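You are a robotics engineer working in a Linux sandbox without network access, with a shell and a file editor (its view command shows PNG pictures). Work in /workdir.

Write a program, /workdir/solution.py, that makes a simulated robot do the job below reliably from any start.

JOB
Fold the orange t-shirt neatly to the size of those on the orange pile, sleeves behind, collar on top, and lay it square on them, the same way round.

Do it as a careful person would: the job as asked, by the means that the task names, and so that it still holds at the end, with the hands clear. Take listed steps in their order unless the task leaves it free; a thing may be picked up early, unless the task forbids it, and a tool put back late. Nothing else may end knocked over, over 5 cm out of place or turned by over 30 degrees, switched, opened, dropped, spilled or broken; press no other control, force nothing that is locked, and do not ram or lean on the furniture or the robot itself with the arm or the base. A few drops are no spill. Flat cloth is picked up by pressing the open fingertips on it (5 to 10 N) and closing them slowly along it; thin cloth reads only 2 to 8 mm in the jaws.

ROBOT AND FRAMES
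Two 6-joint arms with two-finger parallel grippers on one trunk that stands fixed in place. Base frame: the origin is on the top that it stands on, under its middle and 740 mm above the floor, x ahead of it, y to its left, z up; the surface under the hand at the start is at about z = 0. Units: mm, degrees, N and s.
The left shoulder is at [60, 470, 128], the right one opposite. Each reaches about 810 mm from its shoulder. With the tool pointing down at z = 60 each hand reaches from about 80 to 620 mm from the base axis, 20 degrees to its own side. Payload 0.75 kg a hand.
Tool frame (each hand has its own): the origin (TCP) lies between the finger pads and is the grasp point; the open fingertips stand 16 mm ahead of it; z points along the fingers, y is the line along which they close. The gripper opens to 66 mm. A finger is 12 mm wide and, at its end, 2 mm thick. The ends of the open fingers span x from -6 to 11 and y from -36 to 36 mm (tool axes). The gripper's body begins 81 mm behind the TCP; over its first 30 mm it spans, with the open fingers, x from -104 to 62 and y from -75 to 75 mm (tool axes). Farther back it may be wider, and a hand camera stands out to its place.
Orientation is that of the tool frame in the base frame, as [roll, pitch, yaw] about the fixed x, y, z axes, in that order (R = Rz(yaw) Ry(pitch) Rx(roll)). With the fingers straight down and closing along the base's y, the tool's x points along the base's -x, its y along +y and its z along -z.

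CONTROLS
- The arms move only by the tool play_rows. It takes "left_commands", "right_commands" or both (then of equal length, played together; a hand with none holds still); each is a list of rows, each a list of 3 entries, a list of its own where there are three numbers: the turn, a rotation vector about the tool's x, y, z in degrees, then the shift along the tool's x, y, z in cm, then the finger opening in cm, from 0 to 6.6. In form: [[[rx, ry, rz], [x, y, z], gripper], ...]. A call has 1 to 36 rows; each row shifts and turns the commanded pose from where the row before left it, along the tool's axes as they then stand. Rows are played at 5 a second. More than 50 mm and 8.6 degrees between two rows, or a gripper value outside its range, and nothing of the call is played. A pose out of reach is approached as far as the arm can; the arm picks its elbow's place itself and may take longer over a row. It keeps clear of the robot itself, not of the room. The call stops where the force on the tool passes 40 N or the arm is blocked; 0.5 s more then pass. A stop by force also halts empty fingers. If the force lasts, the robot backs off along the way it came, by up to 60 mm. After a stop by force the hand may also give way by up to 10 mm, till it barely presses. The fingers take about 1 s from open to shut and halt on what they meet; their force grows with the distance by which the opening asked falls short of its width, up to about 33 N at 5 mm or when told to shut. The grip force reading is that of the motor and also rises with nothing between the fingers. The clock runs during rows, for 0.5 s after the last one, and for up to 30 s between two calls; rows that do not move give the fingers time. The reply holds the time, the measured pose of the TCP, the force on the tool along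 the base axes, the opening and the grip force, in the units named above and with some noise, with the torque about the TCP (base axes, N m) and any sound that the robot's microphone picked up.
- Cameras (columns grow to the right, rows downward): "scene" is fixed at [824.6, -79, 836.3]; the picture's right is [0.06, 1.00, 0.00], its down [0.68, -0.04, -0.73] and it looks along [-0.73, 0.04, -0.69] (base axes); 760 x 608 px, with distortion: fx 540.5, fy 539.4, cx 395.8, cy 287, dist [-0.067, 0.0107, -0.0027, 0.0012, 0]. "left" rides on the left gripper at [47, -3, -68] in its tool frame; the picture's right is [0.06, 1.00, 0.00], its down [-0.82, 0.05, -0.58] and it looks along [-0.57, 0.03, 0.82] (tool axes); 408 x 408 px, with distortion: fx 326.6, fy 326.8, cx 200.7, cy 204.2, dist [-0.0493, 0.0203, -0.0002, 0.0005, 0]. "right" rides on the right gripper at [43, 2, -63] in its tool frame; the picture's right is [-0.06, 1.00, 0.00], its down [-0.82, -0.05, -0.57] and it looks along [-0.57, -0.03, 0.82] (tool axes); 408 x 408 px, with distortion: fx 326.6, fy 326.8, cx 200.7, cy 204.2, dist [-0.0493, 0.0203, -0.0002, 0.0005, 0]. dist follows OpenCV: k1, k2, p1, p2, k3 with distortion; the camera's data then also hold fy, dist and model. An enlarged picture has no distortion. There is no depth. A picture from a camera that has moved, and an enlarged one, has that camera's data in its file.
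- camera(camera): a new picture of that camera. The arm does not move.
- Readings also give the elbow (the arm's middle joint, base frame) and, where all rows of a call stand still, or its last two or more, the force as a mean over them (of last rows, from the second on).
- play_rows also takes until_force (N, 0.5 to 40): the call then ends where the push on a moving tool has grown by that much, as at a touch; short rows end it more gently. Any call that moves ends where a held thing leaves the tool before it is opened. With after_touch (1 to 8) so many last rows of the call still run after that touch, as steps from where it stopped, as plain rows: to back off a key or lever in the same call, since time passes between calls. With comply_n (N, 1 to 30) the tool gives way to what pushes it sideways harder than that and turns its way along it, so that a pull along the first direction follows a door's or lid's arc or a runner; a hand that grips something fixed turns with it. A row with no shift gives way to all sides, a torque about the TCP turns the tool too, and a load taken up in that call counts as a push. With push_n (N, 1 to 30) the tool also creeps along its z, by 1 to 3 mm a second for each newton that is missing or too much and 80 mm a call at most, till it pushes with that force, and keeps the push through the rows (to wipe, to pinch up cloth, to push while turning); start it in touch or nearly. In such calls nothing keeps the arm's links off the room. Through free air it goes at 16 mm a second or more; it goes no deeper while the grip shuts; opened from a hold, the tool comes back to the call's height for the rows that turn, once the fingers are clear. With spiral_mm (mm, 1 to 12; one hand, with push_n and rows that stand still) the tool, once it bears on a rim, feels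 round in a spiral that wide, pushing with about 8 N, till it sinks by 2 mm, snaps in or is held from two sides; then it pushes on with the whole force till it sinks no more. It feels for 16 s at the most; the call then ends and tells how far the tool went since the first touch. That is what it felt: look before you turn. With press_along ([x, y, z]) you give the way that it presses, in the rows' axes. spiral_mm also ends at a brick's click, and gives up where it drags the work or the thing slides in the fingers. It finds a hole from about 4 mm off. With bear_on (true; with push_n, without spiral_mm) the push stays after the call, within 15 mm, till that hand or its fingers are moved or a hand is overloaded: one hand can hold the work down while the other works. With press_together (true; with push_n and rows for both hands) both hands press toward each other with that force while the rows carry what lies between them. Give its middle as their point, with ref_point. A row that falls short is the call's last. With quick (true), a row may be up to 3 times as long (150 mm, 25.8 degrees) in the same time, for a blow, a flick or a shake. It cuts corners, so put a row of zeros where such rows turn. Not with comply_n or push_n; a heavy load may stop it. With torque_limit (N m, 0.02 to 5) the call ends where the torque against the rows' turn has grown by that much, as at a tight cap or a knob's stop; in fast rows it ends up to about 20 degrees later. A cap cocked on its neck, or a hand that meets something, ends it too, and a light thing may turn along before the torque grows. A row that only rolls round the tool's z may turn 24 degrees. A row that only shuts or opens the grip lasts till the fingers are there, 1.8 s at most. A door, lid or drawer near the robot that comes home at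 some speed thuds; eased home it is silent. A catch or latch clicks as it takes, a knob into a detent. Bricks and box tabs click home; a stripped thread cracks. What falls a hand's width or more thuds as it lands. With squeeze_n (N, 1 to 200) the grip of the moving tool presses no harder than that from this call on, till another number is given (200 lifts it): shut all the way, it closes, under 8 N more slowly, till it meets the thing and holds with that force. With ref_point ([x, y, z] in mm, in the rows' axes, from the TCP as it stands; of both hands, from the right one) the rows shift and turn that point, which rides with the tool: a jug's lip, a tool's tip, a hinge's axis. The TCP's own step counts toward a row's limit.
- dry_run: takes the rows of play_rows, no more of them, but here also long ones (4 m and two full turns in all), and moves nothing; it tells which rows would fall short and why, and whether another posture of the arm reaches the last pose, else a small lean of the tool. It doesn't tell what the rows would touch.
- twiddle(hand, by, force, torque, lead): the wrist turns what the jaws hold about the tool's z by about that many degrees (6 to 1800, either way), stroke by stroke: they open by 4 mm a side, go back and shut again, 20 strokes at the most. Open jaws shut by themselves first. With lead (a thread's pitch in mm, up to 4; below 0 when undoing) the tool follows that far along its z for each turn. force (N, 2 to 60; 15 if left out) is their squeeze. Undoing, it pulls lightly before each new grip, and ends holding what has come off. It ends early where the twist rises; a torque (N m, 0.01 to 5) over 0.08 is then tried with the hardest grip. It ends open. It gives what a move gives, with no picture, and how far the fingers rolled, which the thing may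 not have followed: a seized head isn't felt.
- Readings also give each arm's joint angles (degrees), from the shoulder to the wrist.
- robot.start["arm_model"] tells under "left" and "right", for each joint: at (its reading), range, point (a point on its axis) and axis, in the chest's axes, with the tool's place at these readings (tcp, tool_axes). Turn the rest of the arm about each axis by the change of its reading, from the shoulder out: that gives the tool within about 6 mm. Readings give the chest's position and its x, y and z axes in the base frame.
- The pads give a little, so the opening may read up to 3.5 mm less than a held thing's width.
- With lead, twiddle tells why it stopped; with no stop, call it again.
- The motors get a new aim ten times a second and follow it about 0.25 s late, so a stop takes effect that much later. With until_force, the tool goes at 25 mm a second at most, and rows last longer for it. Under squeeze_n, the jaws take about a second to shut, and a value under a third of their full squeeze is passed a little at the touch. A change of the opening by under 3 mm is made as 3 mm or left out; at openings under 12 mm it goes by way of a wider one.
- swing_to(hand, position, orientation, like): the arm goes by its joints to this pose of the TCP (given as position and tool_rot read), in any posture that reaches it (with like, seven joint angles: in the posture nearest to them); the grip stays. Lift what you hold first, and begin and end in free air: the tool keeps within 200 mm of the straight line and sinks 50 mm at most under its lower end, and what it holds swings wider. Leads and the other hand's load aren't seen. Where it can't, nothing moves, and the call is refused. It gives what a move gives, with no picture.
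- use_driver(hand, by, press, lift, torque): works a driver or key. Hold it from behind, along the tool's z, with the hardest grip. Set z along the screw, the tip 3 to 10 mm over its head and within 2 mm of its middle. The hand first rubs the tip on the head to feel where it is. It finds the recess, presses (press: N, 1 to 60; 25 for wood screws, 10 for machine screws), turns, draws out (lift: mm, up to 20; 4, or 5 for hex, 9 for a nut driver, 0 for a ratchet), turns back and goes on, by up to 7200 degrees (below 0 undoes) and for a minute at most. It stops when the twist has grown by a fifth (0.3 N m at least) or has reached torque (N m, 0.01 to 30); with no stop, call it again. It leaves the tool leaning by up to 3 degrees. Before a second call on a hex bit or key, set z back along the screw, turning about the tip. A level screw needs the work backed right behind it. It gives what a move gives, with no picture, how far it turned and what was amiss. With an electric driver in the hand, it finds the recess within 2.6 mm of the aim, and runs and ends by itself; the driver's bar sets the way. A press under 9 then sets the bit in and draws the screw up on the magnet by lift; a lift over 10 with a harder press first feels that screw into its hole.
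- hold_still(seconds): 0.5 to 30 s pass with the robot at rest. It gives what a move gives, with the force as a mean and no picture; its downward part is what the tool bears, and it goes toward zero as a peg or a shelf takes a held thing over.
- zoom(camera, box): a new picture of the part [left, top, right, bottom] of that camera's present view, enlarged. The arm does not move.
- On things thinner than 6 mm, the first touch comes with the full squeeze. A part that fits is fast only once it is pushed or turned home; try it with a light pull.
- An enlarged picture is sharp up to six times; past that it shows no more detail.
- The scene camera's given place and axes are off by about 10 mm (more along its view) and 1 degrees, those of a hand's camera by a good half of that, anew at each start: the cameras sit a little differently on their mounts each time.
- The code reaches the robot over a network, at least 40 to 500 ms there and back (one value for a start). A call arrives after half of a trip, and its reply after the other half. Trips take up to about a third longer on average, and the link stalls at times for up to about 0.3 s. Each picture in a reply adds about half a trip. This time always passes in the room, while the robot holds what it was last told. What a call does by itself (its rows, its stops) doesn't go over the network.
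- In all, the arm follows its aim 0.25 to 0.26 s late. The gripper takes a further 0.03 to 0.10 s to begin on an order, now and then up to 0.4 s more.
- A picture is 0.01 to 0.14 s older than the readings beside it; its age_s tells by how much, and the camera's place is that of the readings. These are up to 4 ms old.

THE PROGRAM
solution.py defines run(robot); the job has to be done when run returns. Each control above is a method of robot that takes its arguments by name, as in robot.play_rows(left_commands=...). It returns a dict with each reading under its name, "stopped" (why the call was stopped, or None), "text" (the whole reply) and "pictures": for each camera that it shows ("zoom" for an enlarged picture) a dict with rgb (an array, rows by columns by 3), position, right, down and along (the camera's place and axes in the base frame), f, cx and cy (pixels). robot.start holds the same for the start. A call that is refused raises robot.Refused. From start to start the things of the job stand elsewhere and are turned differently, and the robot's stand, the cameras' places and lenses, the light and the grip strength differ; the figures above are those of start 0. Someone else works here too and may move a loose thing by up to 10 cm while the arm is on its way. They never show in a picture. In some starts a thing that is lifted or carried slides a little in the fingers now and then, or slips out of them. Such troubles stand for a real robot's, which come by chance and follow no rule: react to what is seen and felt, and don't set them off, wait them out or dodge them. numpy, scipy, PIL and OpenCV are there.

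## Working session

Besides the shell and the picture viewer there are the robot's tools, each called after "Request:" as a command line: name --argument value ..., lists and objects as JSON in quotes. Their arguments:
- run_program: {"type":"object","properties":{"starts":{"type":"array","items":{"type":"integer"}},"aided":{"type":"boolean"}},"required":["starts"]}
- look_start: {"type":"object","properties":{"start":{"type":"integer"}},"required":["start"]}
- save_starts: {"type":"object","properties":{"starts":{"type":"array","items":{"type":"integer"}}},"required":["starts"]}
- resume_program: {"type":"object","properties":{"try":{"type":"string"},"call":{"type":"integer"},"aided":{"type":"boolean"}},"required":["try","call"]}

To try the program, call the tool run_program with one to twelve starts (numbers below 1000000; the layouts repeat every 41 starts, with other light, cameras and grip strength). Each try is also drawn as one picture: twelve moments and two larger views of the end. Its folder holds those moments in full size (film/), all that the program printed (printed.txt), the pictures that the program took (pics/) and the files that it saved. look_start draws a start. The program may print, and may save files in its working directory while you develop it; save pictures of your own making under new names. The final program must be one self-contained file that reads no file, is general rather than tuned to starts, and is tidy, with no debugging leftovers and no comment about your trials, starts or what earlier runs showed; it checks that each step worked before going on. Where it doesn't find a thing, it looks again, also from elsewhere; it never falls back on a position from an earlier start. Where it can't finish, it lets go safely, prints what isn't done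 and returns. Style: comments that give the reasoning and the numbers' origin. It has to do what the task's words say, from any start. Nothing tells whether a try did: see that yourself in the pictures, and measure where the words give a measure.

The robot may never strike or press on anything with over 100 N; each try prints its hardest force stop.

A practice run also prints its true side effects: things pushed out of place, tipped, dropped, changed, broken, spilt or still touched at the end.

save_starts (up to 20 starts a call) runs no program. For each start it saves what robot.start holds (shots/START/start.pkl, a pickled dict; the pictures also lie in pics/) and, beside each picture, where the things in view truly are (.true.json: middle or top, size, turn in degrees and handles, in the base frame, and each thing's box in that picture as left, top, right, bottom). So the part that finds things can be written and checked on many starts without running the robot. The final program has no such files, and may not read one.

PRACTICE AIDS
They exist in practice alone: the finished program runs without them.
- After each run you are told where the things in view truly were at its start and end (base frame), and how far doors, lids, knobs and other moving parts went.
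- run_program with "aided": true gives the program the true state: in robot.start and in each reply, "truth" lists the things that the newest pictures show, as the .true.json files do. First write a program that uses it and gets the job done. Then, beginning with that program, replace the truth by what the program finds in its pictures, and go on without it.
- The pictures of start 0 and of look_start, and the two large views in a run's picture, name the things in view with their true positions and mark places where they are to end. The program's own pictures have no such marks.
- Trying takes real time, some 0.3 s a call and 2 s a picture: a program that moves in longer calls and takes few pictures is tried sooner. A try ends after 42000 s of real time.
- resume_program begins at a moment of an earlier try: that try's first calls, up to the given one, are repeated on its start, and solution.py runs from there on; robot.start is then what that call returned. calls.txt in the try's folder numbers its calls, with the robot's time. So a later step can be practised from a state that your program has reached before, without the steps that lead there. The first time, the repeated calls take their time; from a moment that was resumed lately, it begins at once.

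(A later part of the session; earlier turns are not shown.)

View /tmp/a.png

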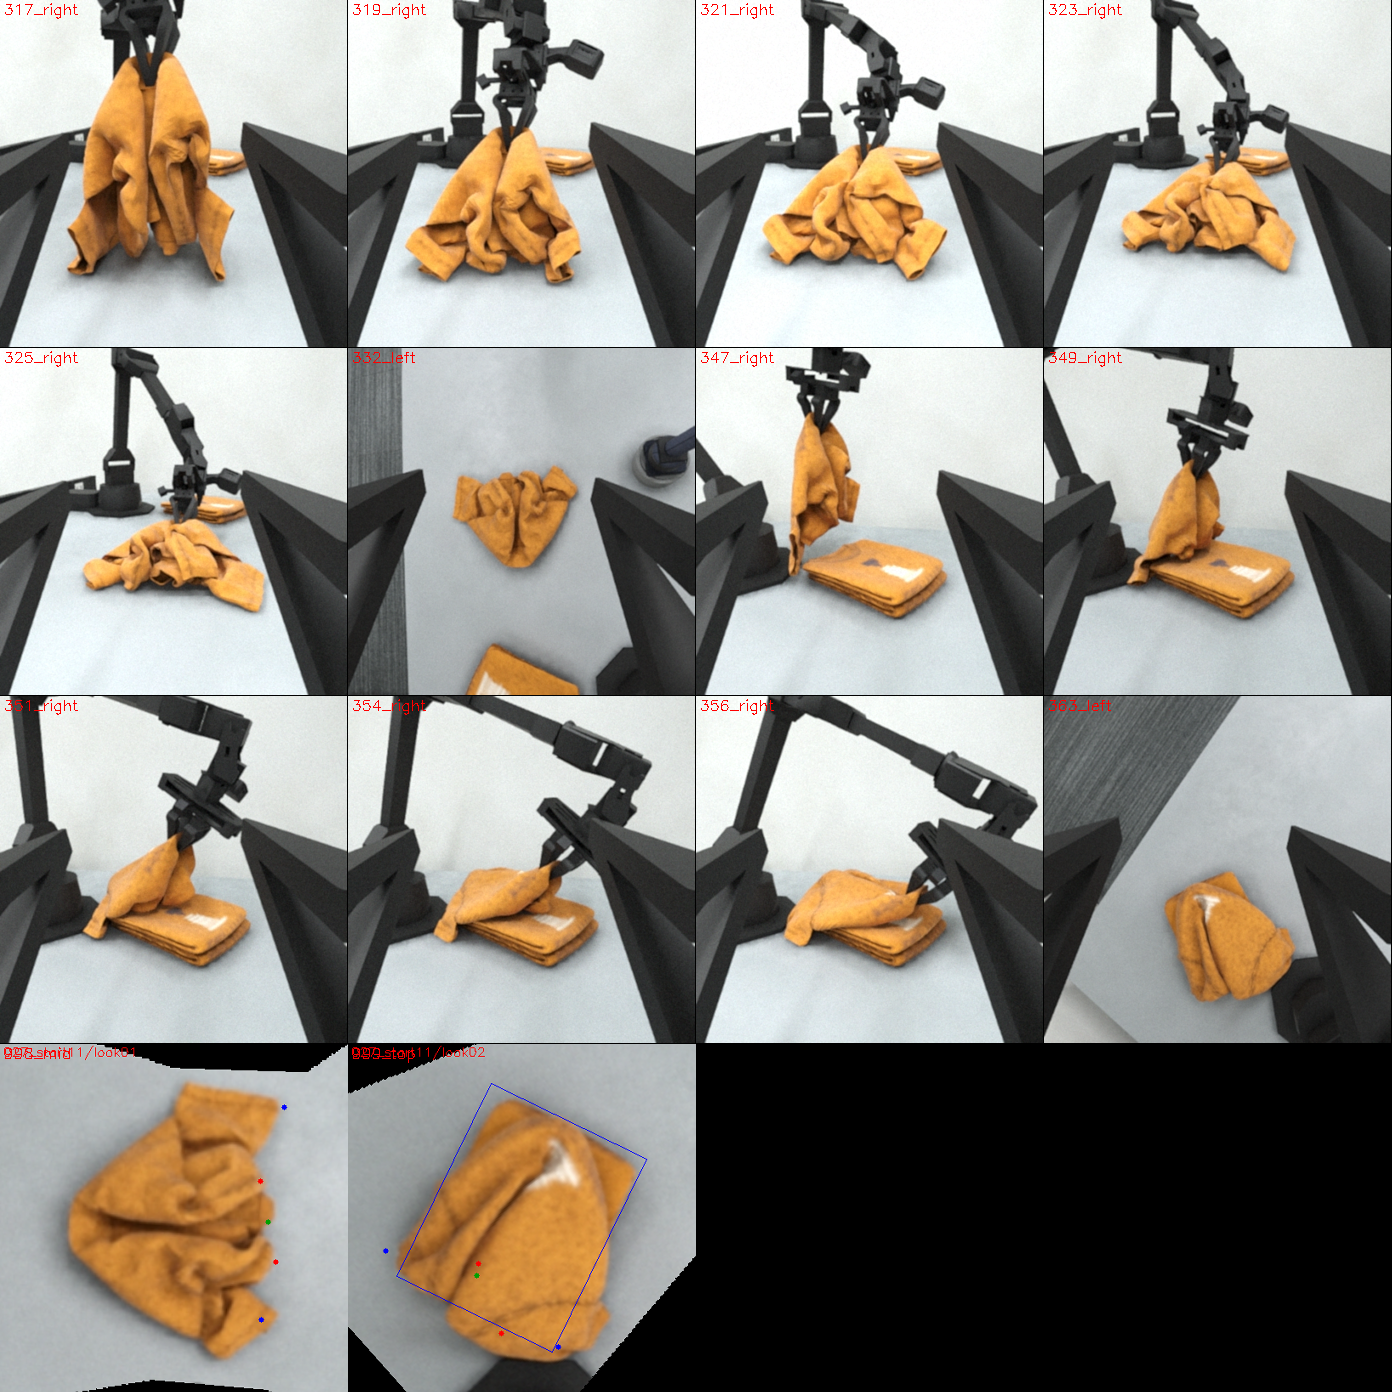

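```bash
cd /workdir; ls; ls dev; wc -l dev/*.py
```

```text
__pycache__
dev
pics
runs
shots
solution.py
start0
a.py
after.sh
big.py
brief.py
build.sh
c.py
d.py
dry.pkl
e10.py
e11.py
e11lib.py
e12.py
e12lib.py
e13.py
e14.py
e15.py
e16.py
e17.py
e8.py
e8lib.py
e9.py
f.py
fake.py
fin.py
fits.py
g.py
k.py
lay.pkl
lay.py
layouts.py
lib0.py
log.txt
looks.py
m.py
old
p.py
peeks.py
r.py
res.sh
s.py
sc.py
t10.py
t11.py
t12.py
t13.py
t7.py
t8.py
t9.py
v.py
vis0.py
y.py
z.py
   214 dev/a.py
    28 dev/big.py
    12 dev/brief.py
    82 dev/c.py
    18 dev/d.py
     8 dev/e10.py
    26 dev/e11.py
    16 dev/e11lib.py
    45 dev/e12.py
    42 dev/e12lib.py
    35 dev/e13.py
    33 dev/e14.py
    34 dev/e15.py
    48 dev/e16.py
    34 dev/e17.py
    95 dev/e8.py
    61 dev/e8lib.py
    59 dev/e9.py
    88 dev/f.py
    21 dev/fake.py
    13 dev/fin.py
    23 dev/fits.py
   173 dev/g.py
   283 dev/k.py
    17 dev/lay.py
     8 dev/layouts.py
    96 dev/lib0.py
    28 dev/looks.py
   373 dev/m.py
   103 dev/p.py
     8 dev/peeks.py
    23 dev/r.py
   110 dev/s.py
    11 dev/sc.py
    25 dev/t10.py
     3 dev/t11.py
    22 dev/t12.py
    23 dev/t13.py
    12 dev/t7.py
    22 dev/t8.py
     4 dev/t9.py
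   198 dev/v.py
    35 dev/vis0.py
   109 dev/y.py
   290 dev/z.py
  3011 total
```

```bash
cd /workdir/dev; cat k.py
```

```text
from contextlib import suppress
from functools import partial

import cv2
import numpy as np
from scipy import ndimage
from scipy.optimize import least_squares, minimize
from scipy.spatial.transform import Rotation
import pickle, time  #D
_log = open('log.txt', 'a')  #D
np.set_printoptions(precision=1, suppress=True, linewidth=200)  #D
def log(*a): print(*a, file=_log, flush=True)  #D
def dump(name, x): pickle.dump(x, open(name + '.pkl', 'wb'))  #D

# ---------------------------------------------------------------------------
# The arms
# ---------------------------------------------------------------------------

HANDS = ('left', 'right')
SIDE = {'left': 1, 'right': -1}
SHOULDER = {hand: np.array([60.0, 470.0 * SIDE[hand], 128.0]) for hand in HANDS}
# Link lengths, the upper arm's kink and the joint ranges, as in arm_model.
UPPER_ARM, FOREARM, HAND, KINK = 305.9, 300.0, 199.7, 11.2
# The ranges are cut by the 5 degrees that a reading may be off. The elbow stays bent and
# the wrist on one side of straight, so that the arm never passes a singular posture.
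JOINT_MIN = np.array([-170.0, -99.0, 24.0, -160.0, 14.0, -169.0])
JOINT_MAX = np.array([170.0, 67.0, 172.0, 160.0, 121.0, 169.0])
FINGERTIP = np.array([2.5, 0.0, 16.0])  # middle of the fingers' ends, tool frame
FULLY_OPEN = 66.0
# Balls (x, y, z, radius; tool frame) round the finger rail, the motor, the camera,
# the wrist, the fingers and their tips.
HAND_BALLS = np.array([[0, 55, -100, 28], [0, -55, -100, 28], [-72, 0, -100, 36], [42, 0, -82, 28],
                       [0, 0, -120, 42], [0, 0, -195, 45], [0, 0, -40, 30], [0, 0, 4, 24]], float)
ARM_BALL = 36.0
BALL_RADII = np.r_[HAND_BALLS[:, 3], np.full(5, ARM_BALL)]
POLE_RADIUS = 28.0        # the trunk, a pole on the base axis
POLE_FOOT_RADIUS = 50.0
POLE_HEAD = (540.0, 95.0)  # above this height its head stands out this far
ARM_FOOT_RADIUS = 120.0
ROOM_HALF_WIDTH = 535.0   # a wall may stand just beyond either arm's foot
# From and to which y the room is known to be free; it grows where the pile lies farther out.
FREE_Y = np.array([-ROOM_HALF_WIDTH, ROOM_HALF_WIDTH])
ROW_MM, ROW_DEGREES = 48.0, 8.3  # just under what play_rows allows for a row


def turn(axis, degrees):
    """Rotation matrices about the x (0), y (1) or z (2) axis."""
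    angle = np.radians(np.asarray(degrees, float))
    i, j = (axis + 1) % 3, (axis + 2) % 3
    matrix = np.zeros(angle.shape + (3, 3))
    matrix[..., axis, axis] = 1
    matrix[..., i, i] = matrix[..., j, j] = np.cos(angle)
    matrix[..., j, i] = np.sin(angle)
    matrix[..., i, j] = -np.sin(angle)
    return matrix


def unit(vector):
    return vector / np.linalg.norm(vector, axis=-1, keepdims=True)


def heading(vector):
    return np.degrees(np.arctan2(vector[1], vector[0]))


def toward(degrees):
    return np.array([np.cos(np.radians(degrees)), np.sin(np.radians(degrees))])


def left_of(vector):
    return np.array([-vector[1], vector[0]])


def wrap(degrees):
    return (degrees + 180) % 360 - 180


def distance(a, b):
    return np.linalg.norm(np.asarray(a, float) - b, axis=-1)


def forward(hand, q):
    """Elbow, wrist, TCP and tool axes for joint angles q (..., 6)."""
    waist = turn(2, q[..., 0])
    elbow = SHOULDER[hand] + UPPER_ARM * (waist @ turn(1, q[..., 1] + KINK))[..., 2]
    forearm = waist @ turn(1, q[..., 1] + q[..., 2])
    wrist = elbow + FOREARM * forearm[..., 2]
    axes = forearm @ turn(2, q[..., 3]) @ turn(1, q[..., 4]) @ turn(2, q[..., 5])
    return elbow, wrist, wrist + HAND * axes[..., 2], axes


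def inverse(hand, tcp, axes):
    """Joint angles for tool poses; out of reach they show a straight elbow."""
    wrist = tcp - HAND * axes[..., 2] - SHOULDER[hand]
    span = np.clip(np.linalg.norm(wrist, axis=-1), 20, UPPER_ARM + FOREARM - 1e-6)
    waist = np.degrees(np.arctan2(wrist[..., 1], wrist[..., 0]))
    upper = np.degrees(np.arctan2(np.hypot(wrist[..., 0], wrist[..., 1]), wrist[..., 2])
                       - np.arccos((UPPER_ARM**2 + span**2 - FOREARM**2) / (2 * UPPER_ARM * span)))
    bend = np.degrees(np.arccos((span**2 - UPPER_ARM**2 - FOREARM**2) / (2 * UPPER_ARM * FOREARM)))
    rest = np.swapaxes(turn(2, waist) @ turn(1, upper + bend), -1, -2) @ axes
    wrist_angles = np.degrees([np.arctan2(rest[..., 1, 2], rest[..., 0, 2]),
                               np.arccos(np.clip(rest[..., 2, 2], -1, 1)),
                               np.arctan2(rest[..., 2, 1], -rest[..., 2, 0])])
    return np.stack([waist, upper - KINK, bend + KINK, *wrist_angles], -1)


def fingertip(hand, q):
    _, _, tcp, axes = forward(hand, q)
    return tcp + axes @ FINGERTIP


def balls(hand, q):
    """Centres (..., ball, 3) of the balls that stand for the hand and the forearm."""
    elbow, wrist, tcp, axes = forward(hand, q)
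    on_hand = tcp[..., None, :] + HAND_BALLS[:, :3] @ np.swapaxes(axes, -1, -2)
    on_arm = elbow[..., None, :] + np.linspace(0, 0.8, 5)[:, None] * (wrist - elbow)[..., None, :]
    return np.concatenate([on_hand, on_arm], -2)


def allowed(hand, q, leeway=0.0):
    """Within the joint ranges and clear of the pole, the arm's foot, the table and the walls."""
    centres = balls(hand, q)
    x, y, z = np.moveaxis(centres, -1, 0)
    # By height, how far from the pole's axis and from its own the robot keeps an arm, as dry_run tells.
    pole = np.where(z + BALL_RADII > POLE_HEAD[0], POLE_HEAD[1] + 12, np.interp(z, [40, 100, 220], [72, 56, 42]))
    foot = np.interp(z, [200, 260], [125, 90])
    off_foot = np.hypot(x - SHOULDER[hand][0], y - SHOULDER[hand][1]) > foot + BALL_RADII - leeway
    return (((q >= JOINT_MIN) & (q <= JOINT_MAX)).all(-1)
            & (np.hypot(x, y) > pole + BALL_RADII - leeway / 2).all(-1)
            & ((y - BALL_RADII > FREE_Y[0] - leeway) & (y + BALL_RADII < FREE_Y[1] + leeway)).all(-1)
            & off_foot[..., :len(HAND_BALLS)].all(-1)
            & (z > BALL_RADII + 6)[..., :len(HAND_BALLS) - 2].all(-1))


def apart(q_left, q_right):
    """Whether the two arms stay clear of each other."""
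    gaps = distance(balls('left', q_left)[..., :, None, :], balls('right', q_right)[..., None, :, :])
    return (gaps > BALL_RADII[:, None] + BALL_RADII + 12).all((-1, -2))


def tool_axes(yaw, lean=0.0, tilt=0.0):
    """Fingers down, closing across the heading yaw; lean swings them toward that heading
    (the fingertips stay level), tilt to its left."""
    return turn(2, yaw) @ turn(0, tilt) @ turn(1, -np.asarray(lean, float)) @ np.diag([-1.0, 1.0, -1.0])


def posture(hand, tip, yaw, level=False, lean=0.0, tilt=0.0):
    """Joint angles that put the fingertips at tip, as near to the given lean and tilt as the
    arm allows, or None. With level, the tilt is kept exactly."""
    axes = tool_axes(yaw, lean, tilt)
    q = inverse(hand, tip - axes @ FINGERTIP, axes)
    if q[2] > 42 and allowed(hand, q):
        return q
    leans, tilts = np.meshgrid(np.arange(-55.0, 56, 5) if level else np.arange(-80.0, 81, 5),
                               [0.0] if level else np.arange(-70.0, 71, 7))
    leans, tilts = leans.ravel(), tilts.ravel()
    axes = tool_axes(yaw, leans, tilt + tilts)
    q = inverse(hand, tip - axes @ FINGERTIP, axes)
    # A nearly straight elbow follows poorly, so some lean is the smaller evil.
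    cost = (leans - lean)**2 + 2 * tilts**2 + 2 * np.maximum(42 - q[:, 2], 0)**2
    within = np.nonzero(((q >= JOINT_MIN) & (q <= JOINT_MAX)).all(1))[0]
    good = within[allowed(hand, q[within])]
    return q[good[np.argmin(cost[good])]] if len(good) else None


def between(q_from, q_to, count=12):
    return q_from + np.linspace(0, 1, count + 1)[1:, None] * (q_to - q_from)


class Blocked(Exception):
    """A move was stopped or fell short."""


class Arms:
    """Moves the arms by true joint angles: the readings plus the offsets from calibration."""

    def __init__(self, robot):
        self.robot = robot
        self.reply = robot.start
        self.offset = {hand: np.zeros(6) for hand in HANDS}
        self.commanded = {hand: self.read_pose(hand) for hand in HANDS}
        self.opening = {hand: min(FULLY_OPEN, robot.start[hand + '_width']) for hand in HANDS}
        self.holding = set()
        self.table_felt = {hand: 4.0 for hand in HANDS}  # the height at which the fingers met the table
        self.park = {hand: posture(hand, np.array([300.0, 420.0 * SIDE[hand], 270.0]), 0.0) for hand in HANDS}

    def read_pose(self, hand):
        return (np.array(self.reply[hand + '_position'], float),
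                Rotation.from_euler('xyz', self.reply[hand + '_tool_rot'], degrees=True).as_matrix())

    def read_joints(self, hand):
        # The pose is read more finely than the joint angles are.
        return inverse(hand, *self.read_pose(hand))

    def joints(self, hand):
        return self.read_joints(hand) + self.offset[hand]

    def aim(self, hand):
        return inverse(hand, *self.commanded[hand]) + self.offset[hand]

    def tip(self, hand):
        return fingertip(hand, self.joints(hand))

    def width(self, hand):
        return self.reply[hand + '_width']

    def play(self, steps):
        """steps: a list of (aims, opening, pace). aims gives some hands joint angles, opening
        is in mm for these hands (None keeps it) and pace is the longest shift of a row."""
        hands = [hand for hand in HANDS if any(hand in aims for aims, _, _ in steps)]
        now = {hand: self.aim(hand) for hand in hands}
        poses = {hand: [self.commanded[hand]] for hand in hands}
        openings = {hand: [] for hand in hands}
        for aims, opening, pace in steps:
            goal = {**now, **aims}
            count = 1
            while True:
                ahead = {hand: forward(hand, between(now[hand], goal[hand], count) - self.offset[hand])[2:] for hand in hands}
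                excess = max(self._excess(*ahead[hand], *poses[hand][-1], min(pace, ROW_MM)) for hand in hands)
                if excess <= 1:
                    break
                if count > 200:
                    raise Blocked('the arm is not where its joints say')
                count = int(np.ceil(count * excess))
            for hand in hands:
                if opening is not None and hand in aims:
                    self.opening[hand] = opening
                poses[hand] += zip(*ahead[hand])
                openings[hand] += [self.opening[hand]] * count
            now = goal
        total = len(openings[hands[0]])
        for first in range(0, total, 36):
            last = min(first + 36, total)
            rows = {hand + '_commands': [self._row(poses[hand][i], poses[hand][i + 1], openings[hand][i])
                                         for i in range(first, last)] for hand in hands}
            t0, c0 = time.time(), self.reply['clock']  #D
            self.reply = self.robot.play_rows(**rows)
            trouble = self.reply['stopped'] or next((key for key in self.reply if 'out of reach' in key), None)
            for hand in hands:
                self.commanded[hand] = self.read_pose(hand) if trouble else poses[hand][last]
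            log('  play t=%.1f rows %d sim %.1f real %.0f' % (self.reply['clock'], last - first, self.reply['clock'] - c0, time.time() - t0), *['%s tip %s err %s F %s w %.1f/%.0f' % (h[0], self.tip(h), self.read_pose(h)[0] - poses[h][last][0], np.array(self.reply[h + '_force']), self.width(h), self.reply[h + '_finger_force']) for h in hands])  #D
            if trouble:
                log('TROUBLE', trouble, self.reply.get(trouble))  #D
                raise Blocked(trouble)

    @staticmethod
    def _excess(tcp, axes, tcp_before, axes_before, mm):
        """How many times as long as allowed the longest of the rows through these poses is."""
        shifts = distance(tcp, np.vstack([tcp_before, tcp[:-1]]))
        turns = Rotation.from_matrix(np.swapaxes(np.vstack([axes_before[None], axes[:-1]]), 1, 2) @ axes).magnitude()
        return max(shifts.max() / mm, np.degrees(turns.max()) / ROW_DEGREES)

    @staticmethod
    def _row(before, after, opening):
        turned = Rotation.from_matrix(before[1].T @ after[1]).as_rotvec(degrees=True)
        shift = before[1].T @ (after[0] - before[0])
        return [turned.tolist(), (shift / 10).tolist(), float(opening) / 10]

    def route(self, hand, goal, floor=110.0):
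        """Postures that lead the empty hand to goal, high over the table, or None."""
        start = self.aim(hand)
        others = self.aim('left' if hand == 'right' else 'right')
        lowest = min(floor, fingertip(hand, start)[2] - 8, fingertip(hand, goal)[2] - 8)
        raised = [np.r_[q[0], -12, 75, q[3:]] for q in (start, goal)]
        for stops in ([goal], [raised[1], goal], [*raised, goal], [self.park[hand], goal],
                      [raised[0], self.park[hand], raised[1], goal]):
            path = np.vstack([between(a, b) for a, b in zip([start] + stops, stops)])[1:]
            pair = (path, others) if hand == 'left' else (others, path)
            if allowed(hand, path, leeway=12).all() and apart(*pair).all() and fingertip(hand, path)[:, 2].min() > lowest:
                return stops
        return None

    def travel(self, hand, goal, opening=FULLY_OPEN):
        stops = self.route(hand, goal)
        if stops is None:
            return False
        if len(stops) > 1 or np.abs(goal - self.aim(hand)).max() > 0.5 or opening != self.opening[hand]:
            self.play([({hand: q}, opening, ROW_MM) for q in stops])
        return True

    def go_park(self, hand):
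        if hand not in self.holding and not self.travel(hand, self.park[hand]):
            self.play([({hand: self.park[hand]}, FULLY_OPEN, ROW_MM)])
```

```bash
cd /workdir/dev; cat v.py c.py y.py
```

```text
# ---------------------------------------------------------------------------
# Pictures and the map of the table
# ---------------------------------------------------------------------------

CELL = 2.0                     # mm a map cell
MAP_X, MAP_Y = (-200.0, 780.0), (-720.0, 720.0)
CLOTH_Z = 3.0                  # height of cloth that lies flat
# What the left of the open fingers may hide in a hand's picture, in focal lengths from its middle.
FINGER_SHADOW = np.array([[-0.7, -0.19], [-0.35, -0.32], [-0.26, -0.2], [-0.26, 0.0], [-0.44, 0.7], [-0.7, 0.7]])


def plane_grid(x_range, y_range, cell):
    return np.stack(np.meshgrid(np.arange(*x_range, cell), np.arange(*y_range, cell), indexing='ij'), -1)


GRID = plane_grid(MAP_X, MAP_Y, CELL).astype(np.float32)


def lifted(points, z):
    points = np.asarray(points)
    return np.concatenate([points, np.full(points.shape[:-1] + (1,), z, points.dtype)], -1)


def map_value(image, points):
    """A map's values at points of the table, interpolated."""
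    cells = (np.asarray(points, float) - (MAP_X[0], MAP_Y[0])) / CELL
    return ndimage.map_coordinates(image, np.moveaxis(cells, -1, 0), order=1, mode='nearest', output=float)


def disc(mm):
    size = 2 * int(round(mm / CELL)) + 1
    return cv2.getStructuringElement(cv2.MORPH_ELLIPSE, (size, size))


def grown(mask, mm):
    change = cv2.dilate if mm > 0 else cv2.erode
    return change(mask.astype(np.uint8), disc(abs(mm))) > 0


def signed_distance(mask):
    """Distance in mm to the mask's outline, below 0 inside."""
    inside, outside = (cv2.distanceTransform(m.astype(np.uint8), cv2.DIST_L2, 5) for m in (mask, ~mask))
    return CELL * np.where(mask, 0.5 - inside, outside - 0.5)


def polygon_mask(corners):
    cells = (np.asarray(corners) - (MAP_X[0], MAP_Y[0])) / CELL
    mask = np.zeros(GRID.shape[:2], np.uint8)
    return cv2.fillPoly(mask, [np.round(16 * cells[:, ::-1]).astype(np.int32)], 1, shift=4) > 0


def outline(mask):
    """The points of a mask's outline, in order."""
    contours, _ = cv2.findContours(mask.astype(np.uint8), cv2.RETR_EXTERNAL, cv2.CHAIN_APPROX_NONE)
    cells = max(contours, key=len)[:, 0]
    return GRID[cells[:, 1], cells[:, 0]].astype(float)


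def area(mask):
    return float(mask.sum()) * CELL**2


def is_orange(rgb):
    """By the ratios of the colours, so that neither light nor shade matters. Overexposed, it turns yellow."""
    red, green, blue = np.moveaxis(cv2.GaussianBlur(rgb, (0, 0), 0.8).astype(np.float32), -1, 0)
    return (red - blue > 0.25 * (red + blue) + 5) & (green > 0.4 * red) & (green < np.where(red > 235, 256, 0.88 * red))


def behind_fingers(x, y):
    """Whether the open fingers may hide the direction (x, y, 1) of a hand's camera."""
    edge = np.interp(y, FINGER_SHADOW[1:5, 1], FINGER_SHADOW[1:5, 0])
    top = np.interp(-np.abs(x), FINGER_SHADOW[:2, 0], FINGER_SHADOW[:2, 1])
    return (-np.abs(x) < edge) & (y > top)


class View:
    """A picture with its camera's place, which calibration may correct."""

    def __init__(self, picture, camera, readings):
        self.rgb, self.camera, self.readings = picture['rgb'], camera, readings
        self.focal = np.array([picture['f'], picture.get('fy', picture['f'])])
        self.middle = np.array([picture['cx'], picture['cy']])
        self.bend = np.array(picture.get('dist', np.zeros(5)), float)
        self.given_position = np.array(picture['position'], float)
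        self.given_axes = np.array([picture['right'], picture['down'], picture['along']], float).T
        self.position, self.axes = self.given_position, self.given_axes
        self.joints = dict(readings)

    def corrected(self, errors):
        """The camera's place for its errors: six joint offsets, a turn and a shift on the mount."""
        slip = Rotation.from_rotvec(errors[6:9], degrees=True).as_matrix()
        if self.camera not in HANDS:
            return self.given_position + self.given_axes @ errors[9:], self.given_axes @ slip
        _, _, tcp, axes = forward(self.camera, self.readings[self.camera] + np.array([np.zeros(6), errors[:6]]))
        change = axes[1] @ axes[0].T
        position = tcp[1] + change @ (self.given_position + self.given_axes @ errors[9:] - tcp[0])
        return position, change @ self.given_axes @ slip

    def correct(self, errors):
        self.position, self.axes = self.corrected(errors[self.camera])
        self.joints = {hand: self.readings[hand] + errors[hand][:6] for hand in HANDS}
        return self

    def pixels(self, points):
        """Where points of the room show; far off the picture for those that cannot show."""
        local = (points - self.position.astype(points.dtype)) @ self.axes.astype(points.dtype)
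        depth = np.maximum(local[..., 2], 1)
        x, y = local[..., 0] / depth, local[..., 1] / depth
        k1, k2, p1, p2 = map(float, self.bend[:4])
        r2 = np.minimum(x * x + y * y, 4)
        scale = 1 + k1 * r2 + k2 * r2 * r2
        bent = np.stack([x * scale + 2 * p1 * x * y + p2 * (r2 + 2 * x * x),
                         y * scale + p1 * (r2 + 2 * y * y) + 2 * p2 * x * y], -1)
        return np.where((r2 < 1.5)[..., None], bent * self.focal + self.middle, -1e4).astype(np.float32)

    def sample(self, image, points):
        at = self.pixels(points)
        return cv2.remap(image, at[..., 0], at[..., 1], cv2.INTER_LINEAR)

    def unhidden(self):
        """1 for the pixels that the robot does not cover, else 0."""
        rows, columns = self.rgb.shape[:2]
        clear = np.zeros((rows, columns), np.uint8)
        clear[2:-2, 2:-2] = 1
        if self.camera in HANDS:
            x, y = np.moveaxis((plane_grid((0, columns), (0, rows), 1) - self.middle) / self.focal, -1, 0)
            clear[behind_fingers(x, y).T] = 0
        parts = [([0, 0, z], POLE_RADIUS - 6) for z in range(90, 560, 12)]
        parts += [([0, 0, z], POLE_FOOT_RADIUS - 8) for z in (30, 60)] + [([0, 0, 620], POLE_HEAD[1])]
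        for hand in HANDS:
            elbow = forward(hand, self.joints[hand])[0]
            parts += [(point, ARM_BALL) for point in between(SHOULDER[hand], elbow)]
            parts += [(SHOULDER[hand] - [0, 0, down], 70) for down in (0, 70)]
            if hand != self.camera:
                parts += zip(balls(hand, self.joints[hand]), BALL_RADII + 8)
                parts.append((fingertip(hand, self.joints[hand]), 42))
        for centre, radius in parts:
            centre = np.array(centre, float)
            depth = (centre - self.position) @ self.axes[:, 2]
            at = self.pixels(centre)
            if depth > radius and at[0] > -1e3:
                cv2.circle(clear, (int(at[0]), int(at[1])), int(self.focal[0] * radius / depth), 0, -1)
        return clear


class TableMap:
    """The views laid onto a level plane and averaged; steep and near views count most."""

    def __init__(self, views=(), z=CLOTH_Z, pile=None):
        self.z, self.pile, self.views = z, pile, []
        self.weight = np.zeros(GRID.shape[:2], np.float32)
        self.sums = np.zeros(GRID.shape[:2] + (4,), np.float32)
        for view in views:
            self.add(view)

    def add(self, view):
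        points = lifted(GRID, self.z)
        clear = view.unhidden()
        if self.pile is not None:
            box = view.pixels(self.pile.box(margin=3))
            if box.min() > -1e3:
                cv2.fillConvexPoly(clear, cv2.convexHull(box.astype(np.int32)), 0)
        reach = distance(points, view.position).astype(np.float32)
        weight = (view.sample(clear.astype(np.float32), points) > 0.99) * (
            (view.position[2] - self.z) / reach)**8 * (400 / reach)**2
        layers = np.dstack([view.rgb, is_orange(view.rgb)]).astype(np.float32)
        self.weight += weight
        self.sums += weight[..., None] * view.sample(layers, points)
        self.views.append(view)

    @property
    def known(self):
        return self.weight > 0.01

    @property
    def well_seen(self):
        """Seen from less than about 40 degrees off the vertical."""
        return self.weight > 0.06

    @property
    def colour(self):
        return self.sums[..., :3] / np.maximum(self.weight, 1e-9)[..., None]

    @property
    def orange(self):
        return self.known & (self.sums[..., 3] > 0.5 * self.weight)

    def far_edge(self):
        """The x at which the light table top ends, at the dark floor or at a dark back rail."""
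        grey = np.where(self.known & ~grown(self.orange, 25), self.colour.mean(-1), np.nan)
        grey = grey[:, np.abs(GRID[0, :, 1]) < 340]
        step = int(16 / CELL)
        ratios = grey[step:] / grey[:-step]
        seen = np.isfinite(ratios).sum(1)
        drops = ((ratios < 0.82).sum(1) > 0.5 * seen) & (seen > 30) & (GRID[step:, 0, 0] > 160)
        return float(GRID[step:, 0, 0][drops][0]) if drops.any() else None


# ---------------------------------------------------------------------------
# Calibration: the joint readings are off by some degrees, the cameras sit loosely on their mounts
# ---------------------------------------------------------------------------

CAMERAS = HANDS + ('scene',)
# How large the errors are likely to be: joint offsets and turn on the mount in degrees,
# shift on the mount in mm (most along the view).
ERROR_SIZES = {'left': np.array([1.5, 0.5, 0.5, 3, 1.5, 2.5, 0.4, 0.4, 0.4, 3, 3, 8]),
               'scene': np.array([0, 0, 0, 0, 0, 0, 0.7, 0.7, 0.7, 6, 6, 14])}
ERROR_SIZES['right'] = ERROR_SIZES['left']
FEATURE_Z, FEATURE_CELL = 35.0, 0.8  # about the height of the heap and the pile


def cloth_features(view, centre):
    """Spots of the cloth's mottle and creases round centre: rough place, ray (camera axes), look."""
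    points = lifted(plane_grid((-170, 170), (-170, 170), FEATURE_CELL) + centre, FEATURE_Z)
    # Seen as from above, the same spot looks alike from any side.
    image = view.sample(view.rgb, points)
    cloth = cv2.morphologyEx(is_orange(image).astype(np.uint8), cv2.MORPH_CLOSE, np.ones((41, 41)))
    cloth &= cv2.erode(view.sample(view.unhidden(), points), np.ones((21, 21)))
    if cloth.sum() < 5000:
        return None
    grey = cv2.cvtColor(image, cv2.COLOR_RGB2GRAY)
    sift = cv2.SIFT_create(contrastThreshold=0.008)
    spots = list({spot.pt: spot for spot in sift.detect(grey, cloth) if spot.size > 3.5}.values())
    if len(spots) < 8:
        return None
    for spot in spots:
        spot.angle = 0
    spots, looks = sift.compute(grey, spots)
    places = lifted(points[0, 0, :2] + FEATURE_CELL * np.array([spot.pt[::-1] for spot in spots]), FEATURE_Z)
    return places, unit(places - view.position) @ view.axes, np.sqrt(looks / looks.sum(1, keepdims=True))


def matched_rays(views, centres):
    """Pairs of rays to the same spot: the two views' numbers and the two rays."""
    pairs = []
    for centre in centres:
        features = [(i, found) for i, view in enumerate(views) if (found := cloth_features(view, centre))]
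        for n, (i, (places_i, rays_i, looks_i)) in enumerate(features):
            for j, (places_j, rays_j, looks_j) in features[:n]:
                unlike = 2 - 2 * looks_i @ looks_j.T
                unlike[distance(places_i[:, None], places_j) > 80] = 9
                best, ranked = unlike.argmin(1), np.sort(unlike, 1)
                sure = np.nonzero((ranked[:, 0] < np.minimum(0.55 * ranked[:, 1], 0.25))
                                  & (unlike.argmin(0)[best] == np.arange(len(best))))[0]
                if len(sure) >= 6:
                    pairs += [(i, j, rays_i[k], rays_j[best[k]]) for k in sure[::1 + len(sure) // 50]]
    return [np.array(column) for column in zip(*pairs)]


def ray_gaps(poses, first, second, rays_first, rays_second):
    """By how many mm each pair of rays misses, and where it comes closest."""
    positions, axes = (np.array(part) for part in zip(*poses))
    a = np.einsum('nij,nj->ni', axes[first], rays_first)
    b = np.einsum('nij,nj->ni', axes[second], rays_second)
    across, base = np.cross(a, b), positions[second] - positions[first]
    sine = np.linalg.norm(across, axis=1) + 1e-6
    along = (np.cross(base, b) * across).sum(1) / sine**2
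    return (base * across).sum(1) / sine, positions[first] + along[:, None] * a


def fit_errors(views, pairs):
    """The cameras' errors that make the rays meet, and the gaps that remain."""
    def unpack(sizes):
        return {camera: ERROR_SIZES[camera] * part for camera, part in zip(CAMERAS, sizes.reshape(3, 12))}

    def gaps(sizes):
        errors = unpack(sizes)
        return ray_gaps([view.corrected(errors[view.camera]) for view in views], *pairs)[0]

    def misfit(sizes, tolerance):
        # False matches must not pull, so large gaps count less and less.
        gap = gaps(sizes) / tolerance
        return np.r_[0.5 * tolerance * np.sign(gap) * np.sqrt(np.log1p(gap**2)), sizes]

    sizes = np.zeros(36)
    for tolerance in (10, 3, 1):
        sizes = least_squares(misfit, sizes, args=(tolerance,), max_nfev=12).x
    return unpack(sizes), np.abs(gaps(sizes))


# ---------------------------------------------------------------------------
# Looking
# ---------------------------------------------------------------------------

class Outlooks:
    """Many postures in which a hand's camera looks down at the table."""

    def __init__(self, hand, arms, picture):
        tcp, axes = arms.read_pose(hand)
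        view = View(picture, hand, {})
        mount, mount_axes = (view.position - tcp) @ axes, axes.T @ view.axes
        x, y, z, bearing, slant, roll = np.random.default_rng(0).uniform(
            (40, -200, 270, 0, 0, 0), (680, 480, 600, 360, 42, 360), (24000, 6)).T
        places = np.c_[x, SIDE[hand] * y, z]
        camera_axes = turn(2, bearing) @ turn(1, 180 - slant) @ turn(2, roll)
        tool = camera_axes @ mount_axes.T
        q = inverse(hand, places - tool @ mount, tool)
        good = np.nonzero((q[:, 2] > 34) & (q[:, 4] > 22) & (np.abs(q[:, 3]) < 85) & (np.abs(q[:, 5]) < 150))[0]
        good = good[allowed(hand, q[good]) & (fingertip(hand, q[good])[:, 2] > 180)]
        self.joints, self.places, self.axes = q[good], places[good], camera_axes[good]

    def quality(self, points):
        """How well each posture shows each point: 0 where hidden, up to 1 from straight above."""
        rays = points - self.places[:, None]
        x, y, depth = np.moveaxis(rays @ self.axes, -1, 0)
        x, y = x / np.maximum(depth, 1), y / np.maximum(depth, 1)
        # The picture spans 0.62 focal lengths to each side; the rest is left for the pose's errors.
        shown = (np.maximum(np.abs(x), np.abs(y)) < 0.56) & ~behind_fingers(1.15 * x, y + 0.04)
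        return shown * (-unit(rays)[..., 2])**2


class Eyes:
    def __init__(self, robot, arms):
        self.robot, self.arms = robot, arms
        self.errors = {camera: np.zeros(12) for camera in CAMERAS}
        self.outlooks = {hand: Outlooks(hand, arms, robot.start['pictures'][hand]) for hand in HANDS}

    def take(self, camera):
        readings = {hand: self.arms.read_joints(hand) for hand in HANDS}
        return View(self.robot.camera(camera=camera)['pictures'][camera], camera, readings).correct(self.errors)

    def take_from(self, hand, q):
        """A picture from this posture, or None if the arm cannot get there."""
        if self.arms.route(hand, q) is None:
            self.arms.go_park(other(hand))
        if not self.arms.travel(hand, q):
            return None
        # The picture is up to 0.14 s older than the camera's place, so the arm has to be at rest.
        self.arms.play([({hand: q}, None, ROW_MM)])
        return self.take(hand)

    def ranked_outlooks(self, points):
        """(score, hand, posture), best first; a short way there counts a little."""
        points = points[::1 + len(points) // 120]
        found = []
        for hand in sorted(set(HANDS) - self.arms.holding):
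            outlooks = self.outlooks[hand]
            shown = outlooks.quality(points).mean(1)
            scores = shown * (1 - np.abs(outlooks.joints - self.arms.aim(hand)).max(1) / 1500)
            found += [(scores[i], hand, outlooks.joints[i]) for i in np.argsort(-scores)[:6] if shown[i] > 0]
        return sorted(found, key=lambda entry: -entry[0])

    def view_of(self, points):
        """A new picture that shows as much of these points as one picture can, or None."""
        for _, hand, q in self.ranked_outlooks(points):
            if view := self.take_from(hand, q):
                return view
        return None

    def fill(self, table, wanted, most):
        """Adds views to the map until the cells that wanted(table) asks for are seen well."""
        for _ in range(most):
            missing = grown(wanted(table) & ~table.well_seen, -4)
            if area(missing) < 200:
                break
            view = self.view_of(lifted(GRID[missing], table.z))
            if view is None:
                break
            table.add(view)
            if area(missing & table.well_seen) < 0.1 * area(missing):
                break
        return table

    def varied_views(self, hand, centres, count, seed):
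        """Views of the cloth from postures as unlike each other as can be, which tells the errors apart."""
        outlooks = self.outlooks[hand]
        ring = np.array([70 * toward(angle) for angle in range(0, 360, 45)])
        shown = [(outlooks.quality(lifted(centre + ring, FEATURE_Z)) > 0.45).all(1)
                 & (distance(outlooks.places, lifted(centre, FEATURE_Z)) < 520) for centre in centres]
        candidates = outlooks.joints[np.any(shown, 0)]
        if not len(candidates):
            return []
        scaled = candidates / (candidates.std(0) + 5)
        chosen = [seed % len(candidates)]
        while len(chosen) < count:
            chosen.append(int(np.argmax(distance(scaled[:, None], scaled[chosen]).min(1))))
        views = []
        while chosen:
            nearest = min(chosen, key=lambda i: np.abs(candidates[i] - self.arms.aim(hand)).max())
            chosen.remove(nearest)
            views.append(self.take_from(hand, candidates[nearest]))
        self.arms.go_park(hand)
        return [view for view in views if view]


def other(hand):
    return HANDS[hand == 'left']
```

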